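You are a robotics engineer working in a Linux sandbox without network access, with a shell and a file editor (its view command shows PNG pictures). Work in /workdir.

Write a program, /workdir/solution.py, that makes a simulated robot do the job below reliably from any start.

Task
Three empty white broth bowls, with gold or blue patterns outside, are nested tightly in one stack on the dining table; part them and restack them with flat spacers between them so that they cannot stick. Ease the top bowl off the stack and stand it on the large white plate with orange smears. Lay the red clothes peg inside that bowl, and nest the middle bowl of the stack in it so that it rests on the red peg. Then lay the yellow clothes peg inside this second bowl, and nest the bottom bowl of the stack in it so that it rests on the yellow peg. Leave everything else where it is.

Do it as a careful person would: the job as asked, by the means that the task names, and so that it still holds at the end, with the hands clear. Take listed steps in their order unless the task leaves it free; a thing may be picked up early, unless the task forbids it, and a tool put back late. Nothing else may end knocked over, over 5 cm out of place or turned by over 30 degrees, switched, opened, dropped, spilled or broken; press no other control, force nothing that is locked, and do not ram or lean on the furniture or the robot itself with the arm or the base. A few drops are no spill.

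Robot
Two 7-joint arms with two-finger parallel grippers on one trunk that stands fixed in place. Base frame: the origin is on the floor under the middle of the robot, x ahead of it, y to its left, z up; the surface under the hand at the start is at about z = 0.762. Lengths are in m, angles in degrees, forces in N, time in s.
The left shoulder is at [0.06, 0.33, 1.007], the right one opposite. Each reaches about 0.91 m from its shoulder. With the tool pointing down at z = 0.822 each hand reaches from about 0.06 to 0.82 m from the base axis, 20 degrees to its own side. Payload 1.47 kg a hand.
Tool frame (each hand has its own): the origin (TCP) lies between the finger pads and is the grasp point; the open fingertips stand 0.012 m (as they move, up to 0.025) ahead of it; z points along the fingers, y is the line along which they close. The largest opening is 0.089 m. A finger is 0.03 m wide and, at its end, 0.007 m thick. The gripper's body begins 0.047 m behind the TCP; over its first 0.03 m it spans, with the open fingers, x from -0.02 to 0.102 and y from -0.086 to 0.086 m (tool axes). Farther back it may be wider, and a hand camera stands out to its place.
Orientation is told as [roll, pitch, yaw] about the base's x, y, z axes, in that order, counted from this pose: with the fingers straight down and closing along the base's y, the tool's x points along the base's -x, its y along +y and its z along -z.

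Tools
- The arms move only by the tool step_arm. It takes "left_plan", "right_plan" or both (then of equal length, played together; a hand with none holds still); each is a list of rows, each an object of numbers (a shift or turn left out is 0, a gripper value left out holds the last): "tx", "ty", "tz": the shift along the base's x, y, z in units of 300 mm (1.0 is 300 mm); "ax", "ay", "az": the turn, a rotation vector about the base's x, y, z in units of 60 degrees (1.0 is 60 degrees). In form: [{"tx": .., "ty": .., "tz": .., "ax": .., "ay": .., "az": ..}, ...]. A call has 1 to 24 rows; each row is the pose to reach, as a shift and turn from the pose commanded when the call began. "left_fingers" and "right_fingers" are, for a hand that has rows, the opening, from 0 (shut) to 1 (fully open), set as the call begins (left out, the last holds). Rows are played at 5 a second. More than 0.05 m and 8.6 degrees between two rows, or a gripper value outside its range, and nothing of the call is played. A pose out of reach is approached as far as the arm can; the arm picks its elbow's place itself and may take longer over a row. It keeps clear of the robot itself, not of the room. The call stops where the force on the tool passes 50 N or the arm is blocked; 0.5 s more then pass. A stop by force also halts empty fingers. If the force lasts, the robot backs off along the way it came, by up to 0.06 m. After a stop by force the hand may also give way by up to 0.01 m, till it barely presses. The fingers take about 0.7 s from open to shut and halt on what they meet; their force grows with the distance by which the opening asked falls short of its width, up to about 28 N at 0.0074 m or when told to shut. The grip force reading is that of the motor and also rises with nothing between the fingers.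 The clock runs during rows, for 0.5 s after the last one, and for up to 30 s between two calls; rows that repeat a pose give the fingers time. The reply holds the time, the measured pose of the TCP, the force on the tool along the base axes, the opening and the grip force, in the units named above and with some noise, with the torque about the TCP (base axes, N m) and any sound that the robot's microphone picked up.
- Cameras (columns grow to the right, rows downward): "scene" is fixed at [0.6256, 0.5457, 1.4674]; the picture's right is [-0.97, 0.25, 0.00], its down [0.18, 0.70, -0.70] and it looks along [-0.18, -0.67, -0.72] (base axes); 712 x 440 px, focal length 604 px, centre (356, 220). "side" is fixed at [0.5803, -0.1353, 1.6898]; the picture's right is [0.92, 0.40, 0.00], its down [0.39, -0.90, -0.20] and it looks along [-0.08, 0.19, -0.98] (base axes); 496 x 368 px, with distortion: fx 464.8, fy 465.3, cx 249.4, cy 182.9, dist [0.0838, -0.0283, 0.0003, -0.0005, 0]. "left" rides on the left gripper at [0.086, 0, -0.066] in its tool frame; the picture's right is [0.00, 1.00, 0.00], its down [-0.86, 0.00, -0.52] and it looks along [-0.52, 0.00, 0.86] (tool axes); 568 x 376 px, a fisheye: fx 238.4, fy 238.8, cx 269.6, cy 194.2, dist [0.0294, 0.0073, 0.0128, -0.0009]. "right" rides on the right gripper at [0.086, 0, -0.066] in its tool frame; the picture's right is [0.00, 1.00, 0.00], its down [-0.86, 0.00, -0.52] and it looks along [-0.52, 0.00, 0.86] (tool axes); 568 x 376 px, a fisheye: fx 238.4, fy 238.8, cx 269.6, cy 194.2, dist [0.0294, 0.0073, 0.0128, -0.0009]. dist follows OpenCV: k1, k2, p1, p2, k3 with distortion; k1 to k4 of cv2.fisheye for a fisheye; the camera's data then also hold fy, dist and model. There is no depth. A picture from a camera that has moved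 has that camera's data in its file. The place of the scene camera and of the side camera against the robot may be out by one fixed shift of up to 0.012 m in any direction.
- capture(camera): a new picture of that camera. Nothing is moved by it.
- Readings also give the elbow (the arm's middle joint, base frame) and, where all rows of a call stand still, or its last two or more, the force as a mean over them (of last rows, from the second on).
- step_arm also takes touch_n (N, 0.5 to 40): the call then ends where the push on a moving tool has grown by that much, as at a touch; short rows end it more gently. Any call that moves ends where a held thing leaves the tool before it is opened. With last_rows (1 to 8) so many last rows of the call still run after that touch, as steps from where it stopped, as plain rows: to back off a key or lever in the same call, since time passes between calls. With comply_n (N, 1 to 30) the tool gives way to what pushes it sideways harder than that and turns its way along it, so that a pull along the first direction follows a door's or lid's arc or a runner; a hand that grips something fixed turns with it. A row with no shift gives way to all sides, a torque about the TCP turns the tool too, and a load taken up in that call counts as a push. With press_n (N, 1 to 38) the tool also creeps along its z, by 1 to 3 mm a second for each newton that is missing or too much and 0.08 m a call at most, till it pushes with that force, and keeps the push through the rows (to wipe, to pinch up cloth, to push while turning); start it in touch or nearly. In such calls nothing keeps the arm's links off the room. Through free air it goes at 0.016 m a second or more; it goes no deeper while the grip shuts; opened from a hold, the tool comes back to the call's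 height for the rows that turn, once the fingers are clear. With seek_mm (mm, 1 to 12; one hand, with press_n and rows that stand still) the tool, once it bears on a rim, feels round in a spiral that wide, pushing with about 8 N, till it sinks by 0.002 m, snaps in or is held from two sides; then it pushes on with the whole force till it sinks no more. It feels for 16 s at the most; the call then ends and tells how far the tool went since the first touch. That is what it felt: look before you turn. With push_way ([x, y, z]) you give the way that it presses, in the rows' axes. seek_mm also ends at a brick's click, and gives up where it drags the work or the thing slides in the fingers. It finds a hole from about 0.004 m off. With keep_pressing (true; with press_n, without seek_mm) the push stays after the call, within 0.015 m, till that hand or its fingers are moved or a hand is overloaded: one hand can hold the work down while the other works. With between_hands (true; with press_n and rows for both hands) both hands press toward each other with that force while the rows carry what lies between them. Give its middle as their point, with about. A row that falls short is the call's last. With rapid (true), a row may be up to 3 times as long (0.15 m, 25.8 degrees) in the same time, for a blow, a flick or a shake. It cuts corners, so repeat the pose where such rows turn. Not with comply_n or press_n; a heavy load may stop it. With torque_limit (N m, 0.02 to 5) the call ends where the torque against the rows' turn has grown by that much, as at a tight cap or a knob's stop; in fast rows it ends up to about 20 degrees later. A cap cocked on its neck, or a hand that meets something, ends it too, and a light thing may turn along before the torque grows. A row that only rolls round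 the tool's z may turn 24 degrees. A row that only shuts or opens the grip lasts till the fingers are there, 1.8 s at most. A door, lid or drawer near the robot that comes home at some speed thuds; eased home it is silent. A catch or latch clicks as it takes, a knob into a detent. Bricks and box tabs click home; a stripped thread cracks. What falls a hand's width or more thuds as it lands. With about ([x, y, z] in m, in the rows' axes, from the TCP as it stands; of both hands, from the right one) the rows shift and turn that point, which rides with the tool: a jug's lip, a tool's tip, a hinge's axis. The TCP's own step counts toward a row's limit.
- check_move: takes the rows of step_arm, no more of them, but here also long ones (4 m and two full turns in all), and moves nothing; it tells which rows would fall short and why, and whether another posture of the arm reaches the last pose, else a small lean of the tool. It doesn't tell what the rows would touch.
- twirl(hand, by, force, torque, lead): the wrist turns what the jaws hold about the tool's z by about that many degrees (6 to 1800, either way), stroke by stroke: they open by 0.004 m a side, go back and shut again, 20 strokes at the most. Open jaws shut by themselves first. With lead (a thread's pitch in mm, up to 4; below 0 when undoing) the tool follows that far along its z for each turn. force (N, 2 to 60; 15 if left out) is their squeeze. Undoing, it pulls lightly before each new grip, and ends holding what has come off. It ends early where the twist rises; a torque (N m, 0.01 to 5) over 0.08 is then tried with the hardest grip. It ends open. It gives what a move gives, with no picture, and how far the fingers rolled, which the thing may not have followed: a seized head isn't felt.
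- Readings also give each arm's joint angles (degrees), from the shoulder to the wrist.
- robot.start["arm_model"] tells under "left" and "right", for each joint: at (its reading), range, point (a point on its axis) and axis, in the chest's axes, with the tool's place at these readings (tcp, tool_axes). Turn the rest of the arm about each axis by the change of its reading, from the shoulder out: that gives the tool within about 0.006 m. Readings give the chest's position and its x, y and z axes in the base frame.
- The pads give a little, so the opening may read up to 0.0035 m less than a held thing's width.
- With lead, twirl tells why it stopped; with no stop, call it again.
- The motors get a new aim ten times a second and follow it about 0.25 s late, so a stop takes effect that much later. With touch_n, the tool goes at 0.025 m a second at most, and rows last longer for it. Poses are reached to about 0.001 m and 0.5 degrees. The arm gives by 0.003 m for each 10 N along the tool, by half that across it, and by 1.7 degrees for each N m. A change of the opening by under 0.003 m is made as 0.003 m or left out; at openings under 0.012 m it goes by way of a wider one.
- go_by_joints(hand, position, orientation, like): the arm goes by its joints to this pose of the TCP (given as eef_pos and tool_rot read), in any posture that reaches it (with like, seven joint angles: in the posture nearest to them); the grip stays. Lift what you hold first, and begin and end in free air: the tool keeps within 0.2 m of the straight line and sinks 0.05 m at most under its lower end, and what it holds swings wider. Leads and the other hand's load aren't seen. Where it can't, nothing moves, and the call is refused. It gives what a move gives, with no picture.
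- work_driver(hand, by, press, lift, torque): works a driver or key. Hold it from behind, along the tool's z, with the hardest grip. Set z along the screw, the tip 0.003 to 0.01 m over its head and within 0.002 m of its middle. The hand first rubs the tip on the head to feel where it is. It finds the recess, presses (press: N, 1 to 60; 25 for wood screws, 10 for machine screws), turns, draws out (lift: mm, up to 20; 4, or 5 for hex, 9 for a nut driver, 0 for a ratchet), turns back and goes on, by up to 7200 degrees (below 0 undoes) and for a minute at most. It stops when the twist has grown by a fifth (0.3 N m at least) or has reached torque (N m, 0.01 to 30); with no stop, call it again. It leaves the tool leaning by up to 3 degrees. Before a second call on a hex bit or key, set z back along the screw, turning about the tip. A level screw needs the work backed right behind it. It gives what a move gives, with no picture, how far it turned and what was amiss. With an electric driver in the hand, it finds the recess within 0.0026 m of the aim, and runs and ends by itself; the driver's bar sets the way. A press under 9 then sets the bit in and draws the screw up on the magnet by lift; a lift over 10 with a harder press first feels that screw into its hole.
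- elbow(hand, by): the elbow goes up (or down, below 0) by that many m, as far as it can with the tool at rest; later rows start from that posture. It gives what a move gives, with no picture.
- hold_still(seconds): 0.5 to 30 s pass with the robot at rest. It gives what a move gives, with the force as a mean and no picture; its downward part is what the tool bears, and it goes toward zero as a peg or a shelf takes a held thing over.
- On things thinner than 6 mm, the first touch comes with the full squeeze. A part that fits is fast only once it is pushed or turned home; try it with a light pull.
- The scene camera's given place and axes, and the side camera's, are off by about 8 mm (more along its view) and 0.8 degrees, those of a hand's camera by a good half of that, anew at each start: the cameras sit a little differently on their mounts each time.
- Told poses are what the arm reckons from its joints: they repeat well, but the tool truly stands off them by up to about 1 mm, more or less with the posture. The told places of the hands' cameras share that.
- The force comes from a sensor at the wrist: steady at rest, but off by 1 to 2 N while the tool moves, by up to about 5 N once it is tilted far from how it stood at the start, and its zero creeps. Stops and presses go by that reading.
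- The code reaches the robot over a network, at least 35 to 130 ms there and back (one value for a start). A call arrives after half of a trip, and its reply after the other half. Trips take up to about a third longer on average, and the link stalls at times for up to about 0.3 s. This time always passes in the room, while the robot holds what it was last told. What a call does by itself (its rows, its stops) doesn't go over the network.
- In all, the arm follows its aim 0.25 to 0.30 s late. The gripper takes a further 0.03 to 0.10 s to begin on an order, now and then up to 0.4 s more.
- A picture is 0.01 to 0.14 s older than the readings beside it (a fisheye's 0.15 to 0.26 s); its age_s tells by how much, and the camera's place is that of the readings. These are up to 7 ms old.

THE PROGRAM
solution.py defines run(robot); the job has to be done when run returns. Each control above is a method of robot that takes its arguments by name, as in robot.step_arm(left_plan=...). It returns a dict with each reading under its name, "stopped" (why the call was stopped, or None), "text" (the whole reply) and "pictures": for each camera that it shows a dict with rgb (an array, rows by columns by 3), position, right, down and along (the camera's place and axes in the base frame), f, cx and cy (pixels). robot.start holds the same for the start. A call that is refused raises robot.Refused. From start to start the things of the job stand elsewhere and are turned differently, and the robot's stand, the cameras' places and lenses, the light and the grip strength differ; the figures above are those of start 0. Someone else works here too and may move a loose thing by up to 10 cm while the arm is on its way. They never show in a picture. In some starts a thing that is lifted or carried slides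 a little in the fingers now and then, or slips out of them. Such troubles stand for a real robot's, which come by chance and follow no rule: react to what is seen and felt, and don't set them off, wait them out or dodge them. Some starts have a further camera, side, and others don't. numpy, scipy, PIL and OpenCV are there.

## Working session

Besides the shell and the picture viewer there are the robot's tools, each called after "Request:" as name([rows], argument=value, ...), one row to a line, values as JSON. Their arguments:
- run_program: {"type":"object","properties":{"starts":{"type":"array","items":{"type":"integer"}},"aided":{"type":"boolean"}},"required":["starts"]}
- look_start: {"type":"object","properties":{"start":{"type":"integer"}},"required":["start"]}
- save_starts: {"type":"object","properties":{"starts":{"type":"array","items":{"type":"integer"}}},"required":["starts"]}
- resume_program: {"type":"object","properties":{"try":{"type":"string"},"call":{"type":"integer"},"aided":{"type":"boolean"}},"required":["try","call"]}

Start 0 reads:
t: 0.0
left_eef_pos: [0.3704, 0.1275, 1.0976]
left_tool_rot: [0.0, -0.1, -0.1]
left_wrist_force: [0.0, 0.0, 0.0]
left_wrist_torque: [0.0, 0.0, 0.0]
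left_width: 0.0888
left_grasp_force: 0.0
left_joint angles: [60.9, -22.6, -21.9, 115.9, -8.3, 85.2, -138.8]
left_elbow: [0.0441, 0.398, 1.2961]
right_eef_pos: [0.4296, -0.1721, 1.0714]
right_tool_rot: [-0.1, -0.1, 0.0]
right_wrist_force: [0.0, 0.0, 0.0]
right_wrist_torque: [0.0, 0.0, 0.0]
right_width: 0.0888
right_grasp_force: 0.1
right_joint angles: [84.0, -25.3, -48.9, 114.6, -19.0, 83.1, -139.6]
right_elbow: [0.0889, -0.4278, 1.287]
chest position: [0.0, -0.0002, 1.007]
chest axes: [[1.0, -0.0002, 0.0], [0.0002, 1.0, 0.0], [0.0, 0.0, 1.0]]
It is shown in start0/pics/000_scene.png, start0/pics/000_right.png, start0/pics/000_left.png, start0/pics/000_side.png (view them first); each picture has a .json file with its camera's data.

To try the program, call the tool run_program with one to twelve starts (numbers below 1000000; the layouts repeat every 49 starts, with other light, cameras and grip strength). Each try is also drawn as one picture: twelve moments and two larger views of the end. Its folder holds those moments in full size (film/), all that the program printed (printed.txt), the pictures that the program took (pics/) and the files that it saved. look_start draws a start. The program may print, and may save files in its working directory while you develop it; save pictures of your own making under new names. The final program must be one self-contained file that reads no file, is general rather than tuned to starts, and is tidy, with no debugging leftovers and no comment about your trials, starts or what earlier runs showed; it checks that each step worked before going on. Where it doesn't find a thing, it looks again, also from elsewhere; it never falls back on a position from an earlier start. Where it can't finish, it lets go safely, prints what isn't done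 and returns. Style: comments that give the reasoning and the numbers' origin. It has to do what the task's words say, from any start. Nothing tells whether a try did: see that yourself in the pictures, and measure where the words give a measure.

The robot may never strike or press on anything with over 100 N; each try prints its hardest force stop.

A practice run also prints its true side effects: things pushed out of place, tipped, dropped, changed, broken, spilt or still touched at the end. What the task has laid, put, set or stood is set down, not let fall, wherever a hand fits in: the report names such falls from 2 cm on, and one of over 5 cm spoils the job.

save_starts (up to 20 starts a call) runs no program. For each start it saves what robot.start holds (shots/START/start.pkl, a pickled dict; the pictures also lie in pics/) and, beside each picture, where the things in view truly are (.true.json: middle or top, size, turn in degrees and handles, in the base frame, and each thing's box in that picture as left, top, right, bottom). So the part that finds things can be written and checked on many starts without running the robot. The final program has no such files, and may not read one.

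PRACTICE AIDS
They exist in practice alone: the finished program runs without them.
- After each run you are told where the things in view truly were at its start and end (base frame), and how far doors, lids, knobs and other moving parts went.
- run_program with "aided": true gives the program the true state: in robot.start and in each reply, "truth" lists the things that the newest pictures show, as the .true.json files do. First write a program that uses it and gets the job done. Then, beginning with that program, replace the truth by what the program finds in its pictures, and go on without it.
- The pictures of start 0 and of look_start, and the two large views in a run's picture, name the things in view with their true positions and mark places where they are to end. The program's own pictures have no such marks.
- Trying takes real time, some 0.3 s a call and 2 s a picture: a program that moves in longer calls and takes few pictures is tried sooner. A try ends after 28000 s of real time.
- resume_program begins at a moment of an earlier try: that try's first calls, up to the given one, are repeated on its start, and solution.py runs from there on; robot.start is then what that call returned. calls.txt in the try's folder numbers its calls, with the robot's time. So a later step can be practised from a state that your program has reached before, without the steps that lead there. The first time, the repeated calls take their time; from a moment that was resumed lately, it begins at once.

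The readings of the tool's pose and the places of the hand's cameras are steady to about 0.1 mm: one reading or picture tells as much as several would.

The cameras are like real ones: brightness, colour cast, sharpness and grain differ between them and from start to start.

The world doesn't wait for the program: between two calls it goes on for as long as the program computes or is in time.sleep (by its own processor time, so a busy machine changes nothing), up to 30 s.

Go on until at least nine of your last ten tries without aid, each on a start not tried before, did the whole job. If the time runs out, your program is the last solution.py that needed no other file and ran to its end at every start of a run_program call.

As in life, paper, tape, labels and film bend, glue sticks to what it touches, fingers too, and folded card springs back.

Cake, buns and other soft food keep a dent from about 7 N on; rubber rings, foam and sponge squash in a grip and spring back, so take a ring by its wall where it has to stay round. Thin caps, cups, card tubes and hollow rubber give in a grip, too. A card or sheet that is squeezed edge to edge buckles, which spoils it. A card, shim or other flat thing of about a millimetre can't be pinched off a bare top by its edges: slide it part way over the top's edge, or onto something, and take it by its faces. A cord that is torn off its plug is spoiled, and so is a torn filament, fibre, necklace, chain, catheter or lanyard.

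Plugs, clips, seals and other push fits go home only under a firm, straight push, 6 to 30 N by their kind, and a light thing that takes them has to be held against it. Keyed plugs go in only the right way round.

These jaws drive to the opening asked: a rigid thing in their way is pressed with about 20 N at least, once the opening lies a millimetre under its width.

```bash
cd /workdir; ls -laR . | head -60; cat start0/pics/*.json; nproc; free -g; python3 -c "import cv2, scipy, numpy, sys; print(cv2.__version__, scipy.__version__, numpy.__version__, sys.version)"; pip list 2>/dev/null
```

```text
.:
total 16
drwxr-xr-x  4 agent agent 4096 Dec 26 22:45 .
drwxr-xr-x 22 root  root  4096 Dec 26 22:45 ..
drwxr-xr-x  2 agent agent 4096 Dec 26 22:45 pics
drwxr-xr-x  3 agent agent 4096 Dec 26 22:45 start0

./pics:
total 8
drwxr-xr-x 2 agent agent 4096 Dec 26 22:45 .
drwxr-xr-x 4 agent agent 4096 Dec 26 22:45 ..

./start0:
total 12
drwxr-xr-x 3 agent agent 4096 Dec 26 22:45 .
drwxr-xr-x 4 agent agent 4096 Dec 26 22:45 ..
drwxr-xr-x 2 agent agent 4096 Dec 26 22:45 pics

./start0/pics:
total 1548
drwxr-xr-x 2 agent agent   4096 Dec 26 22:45 .
drwxr-xr-x 3 agent agent   4096 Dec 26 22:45 ..
-rw-r--r-- 1 agent agent    272 Jan  1  1970 000_left.json
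-rw-r--r-- 1 agent agent 365914 Jan  1  1970 000_left.png
-rw-r--r-- 1 agent agent    273 Jan  1  1970 000_right.json
-rw-r--r-- 1 agent agent 381100 Jan  1  1970 000_right.png
-rw-r--r-- 1 agent agent    195 Jan  1  1970 000_scene.json
-rw-r--r-- 1 agent agent 480829 Jan  1  1970 000_scene.png
-rw-r--r-- 1 agent agent    277 Jan  1  1970 000_side.json
-rw-r--r-- 1 agent agent 321885 Jan  1  1970 000_side.png
{"position": [0.2831, 0.1284, 1.1637], "right": [-0.0003, 1.0, -0.0001], "down": [0.8552, 0.0004, 0.5183], "along": [0.5183, 0.0001, -0.8552], "f": 238.4, "cx": 269.6, "cy": 194.2, "fy": 238.8, "dist": [0.0294, 0.0073, 0.0128, -0.0009], "model": "fisheye", "age_s": 0.214}{"position": [0.3435, -0.172, 1.1376], "right": [-0.0007, 1.0, -0.0011], "down": [0.8552, 0.0011, 0.5183], "along": [0.5183, -0.0006, -0.8552], "f": 238.4, "cx": 269.6, "cy": 194.2, "fy": 238.8, "dist": [0.0294, 0.0073, 0.0128, -0.0009], "model": "fisheye", "age_s": 0.228}{"position": [0.6256, 0.5457, 1.4674], "right": [-0.9671, 0.2546, 0.0], "down": [0.183, 0.6952, -0.6951], "along": [-0.177, -0.6722, -0.7189], "f": 604.4, "cx": 356.0, "cy": 220.0, "age_s": 0.09}{"position": [0.5803, -0.1353, 1.6898], "right": [0.9175, 0.3977, 0.0], "down": [0.3894, -0.8982, -0.2041], "along": [-0.0812, 0.1873, -0.9789], "f": 464.8, "cx": 249.4, "cy": 182.9, "fy": 465.3, "dist": [0.0838, -0.0283, 0.0003, -0.0005, 0], "model": "radial", "age_s": 0.076}2
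               total        used        free      shared  buff/cache   available
Mem:               3           0           3           0           0           3
Swap:              0           0           0
4.12.0 1.16.1 2.3.5 3.13.15 (main, Aug  5 2026, 12:25:43) [GCC 15.3.0]
```

View /workdir/start0/pics/000_scene.png

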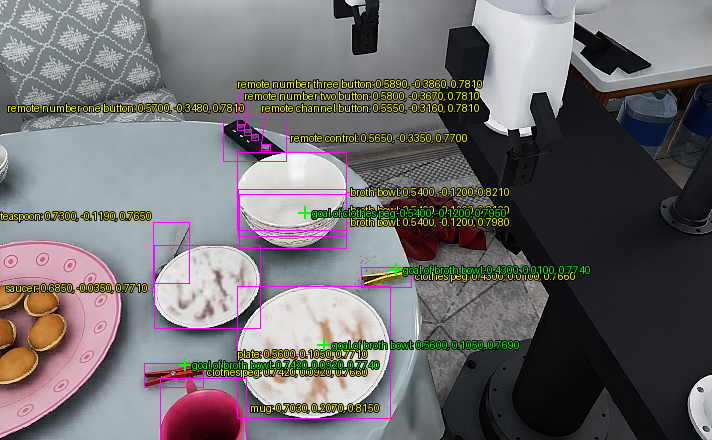

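View /workdir/start0/pics/000_right.png

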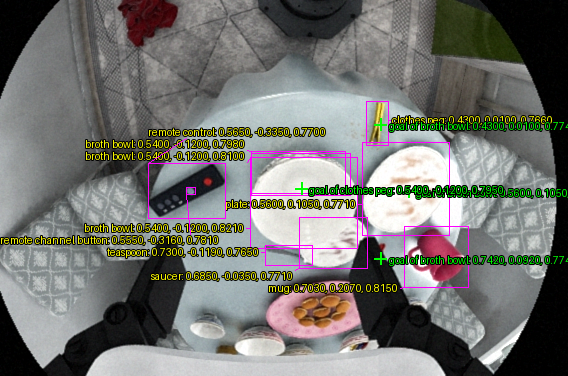

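View /workdir/start0/pics/000_left.png

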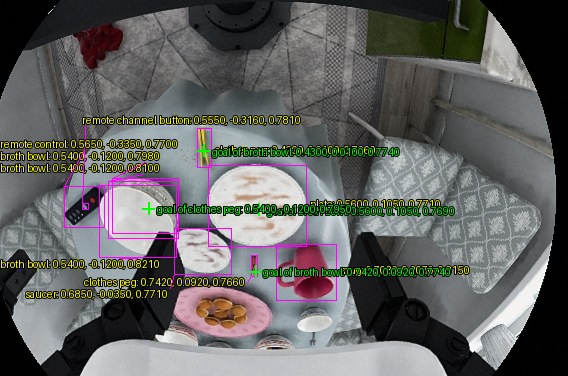

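View /workdir/start0/pics/000_side.png

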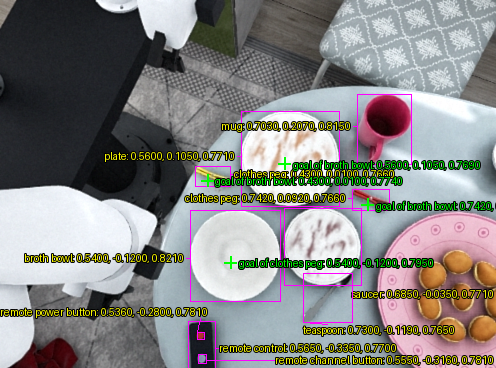

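Request:
save_starts(starts=[0,1,2,3,4,5,6,7,8,9,10,11,12,13,14,15,16,17,18,19])

```text
shots/0: start.pkl, pics/000_scene.true.json, pics/000_right.true.json, pics/000_left.true.json, pics/000_side.true.json
shots/1: start.pkl, pics/000_scene.true.json, pics/000_right.true.json, pics/000_left.true.json, pics/000_side.true.json
shots/2: start.pkl, pics/000_scene.true.json, pics/000_right.true.json, pics/000_left.true.json, pics/000_side.true.json
shots/3: start.pkl, pics/000_scene.true.json, pics/000_right.true.json, pics/000_left.true.json, pics/000_side.true.json
shots/4: start.pkl, pics/000_scene.true.json, pics/000_right.true.json, pics/000_left.true.json, pics/000_side.true.json
shots/5: start.pkl, pics/000_scene.true.json, pics/000_right.true.json, pics/000_left.true.json, pics/000_side.true.json
shots/6: start.pkl, pics/000_scene.true.json, pics/000_right.true.json, pics/000_left.true.json, pics/000_side.true.json
shots/7: start.pkl, pics/000_scene.true.json, pics/000_right.true.json, pics/000_left.true.json, pics/000_side.true.json
shots/8: start.pkl, pics/000_scene.true.json, pics/000_right.true.json, pics/000_left.true.json, pics/000_side.true.json
shots/9: start.pkl, pics/000_scene.true.json, pics/000_right.true.json, pics/000_left.true.json, pics/000_side.true.json
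shots/10: start.pkl, pics/000_scene.true.json, pics/000_right.true.json, pics/000_left.true.json, pics/000_side.true.json
shots/11: start.pkl, pics/000_scene.true.json, pics/000_right.true.json, pics/000_left.true.json, pics/000_side.true.json
shots/12: start.pkl, pics/000_scene.true.json, pics/000_right.true.json, pics/000_left.true.json, pics/000_side.true.json
shots/13: start.pkl, pics/000_scene.true.json, pics/000_right.true.json, pics/000_left.true.json, pics/000_side.true.json
shots/14: start.pkl, pics/000_scene.true.json, pics/000_right.true.json, pics/000_left.true.json, pics/000_side.true.json
shots/15: start.pkl, pics/000_scene.true.json, pics/000_right.true.json, pics/000_left.true.json, pics/000_side.true.json
shots/16: start.pkl, pics/000_scene.true.json, pics/000_right.true.json, pics/000_left.true.json, pics/000_side.true.json
shots/17: start.pkl, pics/000_scene.true.json, pics/000_right.true.json, pics/000_left.true.json, pics/000_side.true.json
shots/18: start.pkl, pics/000_scene.true.json, pics/000_right.true.json, pics/000_left.true.json, pics/000_side.true.json
shots/19: start.pkl, pics/000_scene.true.json, pics/000_right.true.json, pics/000_left.true.json, pics/000_side.true.json
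```

```bash
cd /workdir; ls -R shots/0; cat shots/0/pics/000_scene.true.json; echo; python3 -c "
import pickle
s=pickle.load(open('shots/0/start.pkl','rb'))
for k,v in s.items():
    if k=='pictures':
        for c,p in v.items():
            print(c,{a:(b if a!='rgb' else b.shape) for a,b in p.items()})
    else: print(k,v)
"
```

```text
shots/0:
pics
start.pkl

shots/0/pics:
000_left.json
000_left.png
000_left.true.json
000_right.json
000_right.png
000_right.true.json
000_scene.json
000_scene.png
000_scene.true.json
000_side.json
000_side.png
000_side.true.json
{"time_s": 0.0, "things": [{"name": "broth bowl", "centre": [0.54, -0.12, 0.821], "size": [0.16, 0.152, 0.073], "yaw": -90.0, "tilt": 0, "foot_top_z": [0.784, 0.857], "box": [237, 152, 346, 230]}, {"name": "plate", "centre": [0.56, 0.105, 0.771], "size": [0.2, 0.19, 0.019], "yaw": -90.0, "tilt": 0, "foot_top_z": [0.762, 0.781], "box": [237, 286, 390, 418]}, {"name": "clothes peg", "centre": [0.742, 0.092, 0.766], "size": [0.014, 0.072, 0.009], "yaw": -92.0, "tilt": 0, "foot_top_z": [0.762, 0.771], "box": [144, 363, 203, 387]}, {"name": "broth bowl", "centre": [0.54, -0.12, 0.81], "size": [0.16, 0.152, 0.073], "yaw": -90.0, "tilt": 0, "foot_top_z": [0.773, 0.846], "box": [238, 189, 346, 236]}, {"name": "clothes peg", "centre": [0.43, 0.01, 0.766], "size": [0.014, 0.072, 0.009], "yaw": -90.0, "tilt": 0, "foot_top_z": [0.762, 0.771], "box": [361, 267, 411, 287]}, {"name": "broth bowl", "centre": [0.54, -0.12, 0.798], "size": [0.16, 0.152, 0.073], "yaw": -90.0, "tilt": 0, "foot_top_z": [0.762, 0.835], "box": [239, 194, 346, 248]}, {"name": "remote power button", "centre": [0.536, -0.28, 0.781], "handles": [[0.536, -0.28, 0.783]], "moves": "slides", "axis": [0.0, 0.0, -1.0], "now": -0.0, "shut_open": [0.0, 0.002]},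 {"name": "remote channel button", "centre": [0.555, -0.316, 0.781], "handles": [[0.555, -0.316, 0.783]], "moves": "slides", "axis": [0.0, 0.0, -1.0], "now": -0.0, "shut_open": [0.0, 0.002], "box": [261, 144, 270, 150]}, {"name": "remote number one button", "centre": [0.57, -0.348, 0.781], "handles": [[0.57, -0.348, 0.783]], "moves": "slides", "axis": [0.0, 0.0, -1.0], "now": -0.0, "shut_open": [0.0, 0.002], "box": [251, 134, 258, 140]}, {"name": "remote control", "centre": [0.565, -0.335, 0.77], "size": [0.044, 0.17, 0.017], "yaw": 28.0, "tilt": 0, "foot_top_z": [0.762, 0.779], "box": [223, 119, 286, 161]}, {"name": "remote number two button", "centre": [0.58, -0.367, 0.781], "handles": [[0.58, -0.367, 0.783]], "moves": "slides", "axis": [0.0, 0.0, -1.0], "now": -0.0, "shut_open": [0.0, 0.002], "box": [244, 129, 251, 135]}, {"name": "remote number three button", "centre": [0.589, -0.386, 0.781], "handles": [[0.589, -0.386, 0.783]], "moves": "slides", "axis": [0.0, 0.0, -1.0], "now": -0.0, "shut_open": [0.0, 0.002], "box": [237, 124, 244, 130]}, {"name": "saucer", "centre": [0.685, -0.035, 0.771], "size": [0.15, 0.143, 0.019], "yaw": -90.0, "tilt": 0, "foot_top_z": [0.762, 0.781], "box": [154, 245, 260, 328]}, {"name": "teaspoon", "centre": [0.73, -0.119, 0.765], "size": [0.028, 0.133, 0.007], "yaw": -20.0, "tilt": 0, "foot_top_z": [0.762, 0.769], "box": [153, 222, 189, 283]}, {"name": "mug", "centre": [0.703, 0.207, 0.815], "size": [0.123, 0.084, 0.105], "yaw": -80.0, "tilt": 0, "foot_top_z": [0.762, 0.867], "handles": [[0.713, 0.153, 0.822]], "box": [160, 378, 246, 440]}]}
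stopped None
text t: 0.0
left_eef_pos: [0.3704, 0.1275, 1.0976]
left_tool_rot: [0.0, -0.1, -0.1]
left_wrist_force: [0.0, 0.0, 0.0]
left_wrist_torque: [0.0, 0.0, 0.0]
left_width: 0.0888
left_grasp_force: 0.0
left_joint angles: [60.9, -22.6, -21.9, 115.9, -8.3, 85.2, -138.8]
left_elbow: [0.0441, 0.398, 1.2961]
right_eef_pos: [0.4296, -0.1721, 1.0714]
right_tool_rot: [-0.1, -0.1, 0.0]
right_wrist_force: [0.0, 0.0, 0.0]
right_wrist_torque: [0.0, 0.0, 0.0]
right_width: 0.0888
right_grasp_force: 0.1
right_joint angles: [84.0, -25.3, -48.9, 114.6, -19.0, 83.1, -139.6]
right_elbow: [0.0889, -0.4278, 1.287]
chest position: [0.0, -0.0002, 1.007]
chest axes: [[1.0, -0.0002, 0.0], [0.0002, 1.0, 0.0], [0.0, 0.0, 1.0]]
t 0.0
left_eef_pos [0.3704, 0.1275, 1.0976]
left_tool_rot [0.0, -0.1, -0.1]
left_wrist_force [0.0, 0.0, 0.0]
left_wrist_torque [0.0, 0.0, 0.0]
left_width 0.0888
left_grasp_force 0.0
left_joint angles [60.9, -22.6, -21.9, 115.9, -8.3, 85.2, -138.8]
left_elbow [0.0441, 0.398, 1.2961]
right_eef_pos [0.4296, -0.1721, 1.0714]
right_tool_rot [-0.1, -0.1, 0.0]
right_wrist_force [0.0, 0.0, 0.0]
right_wrist_torque [0.0, 0.0, 0.0]
right_width 0.0888
right_grasp_force 0.1
right_joint angles [84.0, -25.3, -48.9, 114.6, -19.0, 83.1, -139.6]
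right_elbow [0.0889, -0.4278, 1.287]
chest position [0.0, -0.0002, 1.007]
chest axes [[1.0, -0.0002, 0.0], [0.0002, 1.0, 0.0], [0.0, 0.0, 1.0]]
scene {'position': array([0.6256, 0.5457, 1.4674]), 'right': array([-0.9671,  0.2546,  0.    ]), 'down': array([ 0.183 ,  0.6952, -0.6951]), 'along': array([-0.177 , -0.6722, -0.7189]), 'f': 604.4, 'cx': 356.0, 'cy': 220.0, 'age_s': 0.09, 'rgb': (440, 712, 3)}
right {'position': array([ 0.3435, -0.172 ,  1.1376]), 'right': array([-7.0e-04,  1.0e+00, -1.1e-03]), 'down': array([0.8552, 0.0011, 0.5183]), 'along': array([ 5.183e-01, -6.000e-04, -8.552e-01]), 'f': 238.4, 'cx': 269.6, 'cy': 194.2, 'fy': 238.8, 'dist': array([ 0.0294,  0.0073,  0.0128, -0.0009]), 'model': 'fisheye', 'age_s': 0.228, 'rgb': (376, 568, 3)}
left {'position': array([0.2831, 0.1284, 1.1637]), 'right': array([-3.e-04,  1.e+00, -1.e-04]), 'down': array([8.552e-01, 4.000e-04, 5.183e-01]), 'along': array([ 5.183e-01,  1.000e-04, -8.552e-01]), 'f': 238.4, 'cx': 269.6, 'cy': 194.2, 'fy': 238.8, 'dist': array([ 0.0294,  0.0073,  0.0128, -0.0009]), 'model': 'fisheye', 'age_s': 0.214, 'rgb': (376, 568, 3)}
side {'position': array([ 0.5803, -0.1353,  1.6898]), 'right': array([0.9175, 0.3977, 0.    ]), 'down': array([ 0.3894, -0.8982, -0.2041]), 'along': array([-0.0812,  0.1873, -0.9789]), 'f': 464.8, 'cx': 249.4, 'cy': 182.9, 'fy': 465.3, 'dist': array([ 0.0838, -0.0283,  0.0003, -0.0005,  0.    ]), 'model': 'radial', 'age_s': 0.076, 'rgb': (368, 496, 3)}
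arm_model {'left': {'at': [60.88, -22.57, -21.86, 115.88, -8.28, 85.23, -138.8], 'range': [[-175.0, 175.0], [-116.0, 118.0], [-175.0, 175.0], [-3.0, 181.0], [-175.0, 175.0], [-95.0, 178.0], [-175.0, 175.0]], 'point': [[0.06, 0.33, 0.0], [0.06, 0.33, 0.0], [0.0053, 0.4283, 0.2706], [0.0442, 0.3985, 0.2893], [0.313, 0.1776, 0.3374], [0.313, 0.1776, 0.3374], [0.3702, 0.1275, 0.2405]], 'axis': [[0.0, 0.0, -1.0], [0.8736, 0.4866, 0.0], [0.1868, -0.3353, -0.9234], [0.6436, 0.7519, -0.1429], [-0.7493, 0.657, 0.0825], [0.6593, 0.7519, 0.0006], [-0.0009, 0.0, 1.0]], 'slides': [False, False, False, False, False, False, False], 'tcp': [0.3703, 0.1275, 0.0907], 'tool_axes': [[-1.0, 0.0009, -0.0009], [0.0009, 1.0, 0.0], [0.0009, 0.0, -1.0]]}, 'right': {'at': [83.99, -25.35, -48.85, 114.58, -19.04, 83.13, -139.62], 'range': [[-175.0, 175.0], [-116.0, 118.0], [-175.0, 175.0], [-3.0, 181.0], [-175.0, 175.0], [-95.0, 178.0], [-175.0, 175.0]], 'point': [[0.06, -0.33, 0.0], [0.06, -0.33, 0.0], [0.0469, -0.4548, 0.2648], [0.0894, -0.4279, 0.2796], [0.3715, -0.2211, 0.3113], [0.3715, -0.2211, 0.3113], [0.4295, -0.1719, 0.2143]], 'axis': [[0.0, 0.0, 1.0], [-0.9945, 0.1048, 0.0], [-0.0448, -0.4258, 0.9037], [-0.5831, 0.7457, 0.3224], [0.7563, 0.6431, -0.1197], [-0.648, 0.7617, -0.0016], [0.001, -0.0012, -1.0]], 'slides': [False, False, False, False, False, False, False], 'tcp': [0.4296, -0.1721, 0.0645], 'tool_axes': [[-1.0, -0.0001, -0.001], [-0.0001, 1.0, -0.0012], [0.001, -0.0012, -1.0]]}}
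```

Request:
save_starts(starts=[20,21,22,23,24,25,26,27,28,29,30,31,32,33,34,35,36,37,38,39])

```text
shots/20: start.pkl, pics/000_scene.true.json, pics/000_right.true.json, pics/000_left.true.json, pics/000_side.true.json
shots/21: start.pkl, pics/000_scene.true.json, pics/000_right.true.json, pics/000_left.true.json, pics/000_side.true.json
shots/22: start.pkl, pics/000_scene.true.json, pics/000_right.true.json, pics/000_left.true.json, pics/000_side.true.json
shots/23: start.pkl, pics/000_scene.true.json, pics/000_right.true.json, pics/000_left.true.json, pics/000_side.true.json
shots/24: start.pkl, pics/000_scene.true.json, pics/000_right.true.json, pics/000_left.true.json, pics/000_side.true.json
shots/25: start.pkl, pics/000_scene.true.json, pics/000_right.true.json, pics/000_left.true.json, pics/000_side.true.json
shots/26: start.pkl, pics/000_scene.true.json, pics/000_right.true.json, pics/000_left.true.json, pics/000_side.true.json
shots/27: start.pkl, pics/000_scene.true.json, pics/000_right.true.json, pics/000_left.true.json, pics/000_side.true.json
shots/28: start.pkl, pics/000_scene.true.json, pics/000_right.true.json, pics/000_left.true.json, pics/000_side.true.json
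shots/29: start.pkl, pics/000_scene.true.json, pics/000_right.true.json, pics/000_left.true.json, pics/000_side.true.json
shots/30: start.pkl, pics/000_scene.true.json, pics/000_right.true.json, pics/000_left.true.json, pics/000_side.true.json
shots/31: start.pkl, pics/000_scene.true.json, pics/000_right.true.json, pics/000_left.true.json, pics/000_side.true.json
shots/32: start.pkl, pics/000_scene.true.json, pics/000_right.true.json, pics/000_left.true.json, pics/000_side.true.json
shots/33: start.pkl, pics/000_scene.true.json, pics/000_right.true.json, pics/000_left.true.json, pics/000_side.true.json
shots/34: start.pkl, pics/000_scene.true.json, pics/000_right.true.json, pics/000_left.true.json, pics/000_side.true.json
shots/35: start.pkl, pics/000_scene.true.json, pics/000_right.true.json, pics/000_left.true.json, pics/000_side.true.json
shots/36: start.pkl, pics/000_scene.true.json, pics/000_right.true.json, pics/000_left.true.json, pics/000_side.true.json
shots/37: start.pkl, pics/000_scene.true.json, pics/000_right.true.json, pics/000_left.true.json, pics/000_side.true.json
shots/38: start.pkl, pics/000_scene.true.json, pics/000_right.true.json, pics/000_left.true.json, pics/000_side.true.json
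shots/39: start.pkl, pics/000_scene.true.json, pics/000_right.true.json, pics/000_left.true.json, pics/000_side.true.json
```

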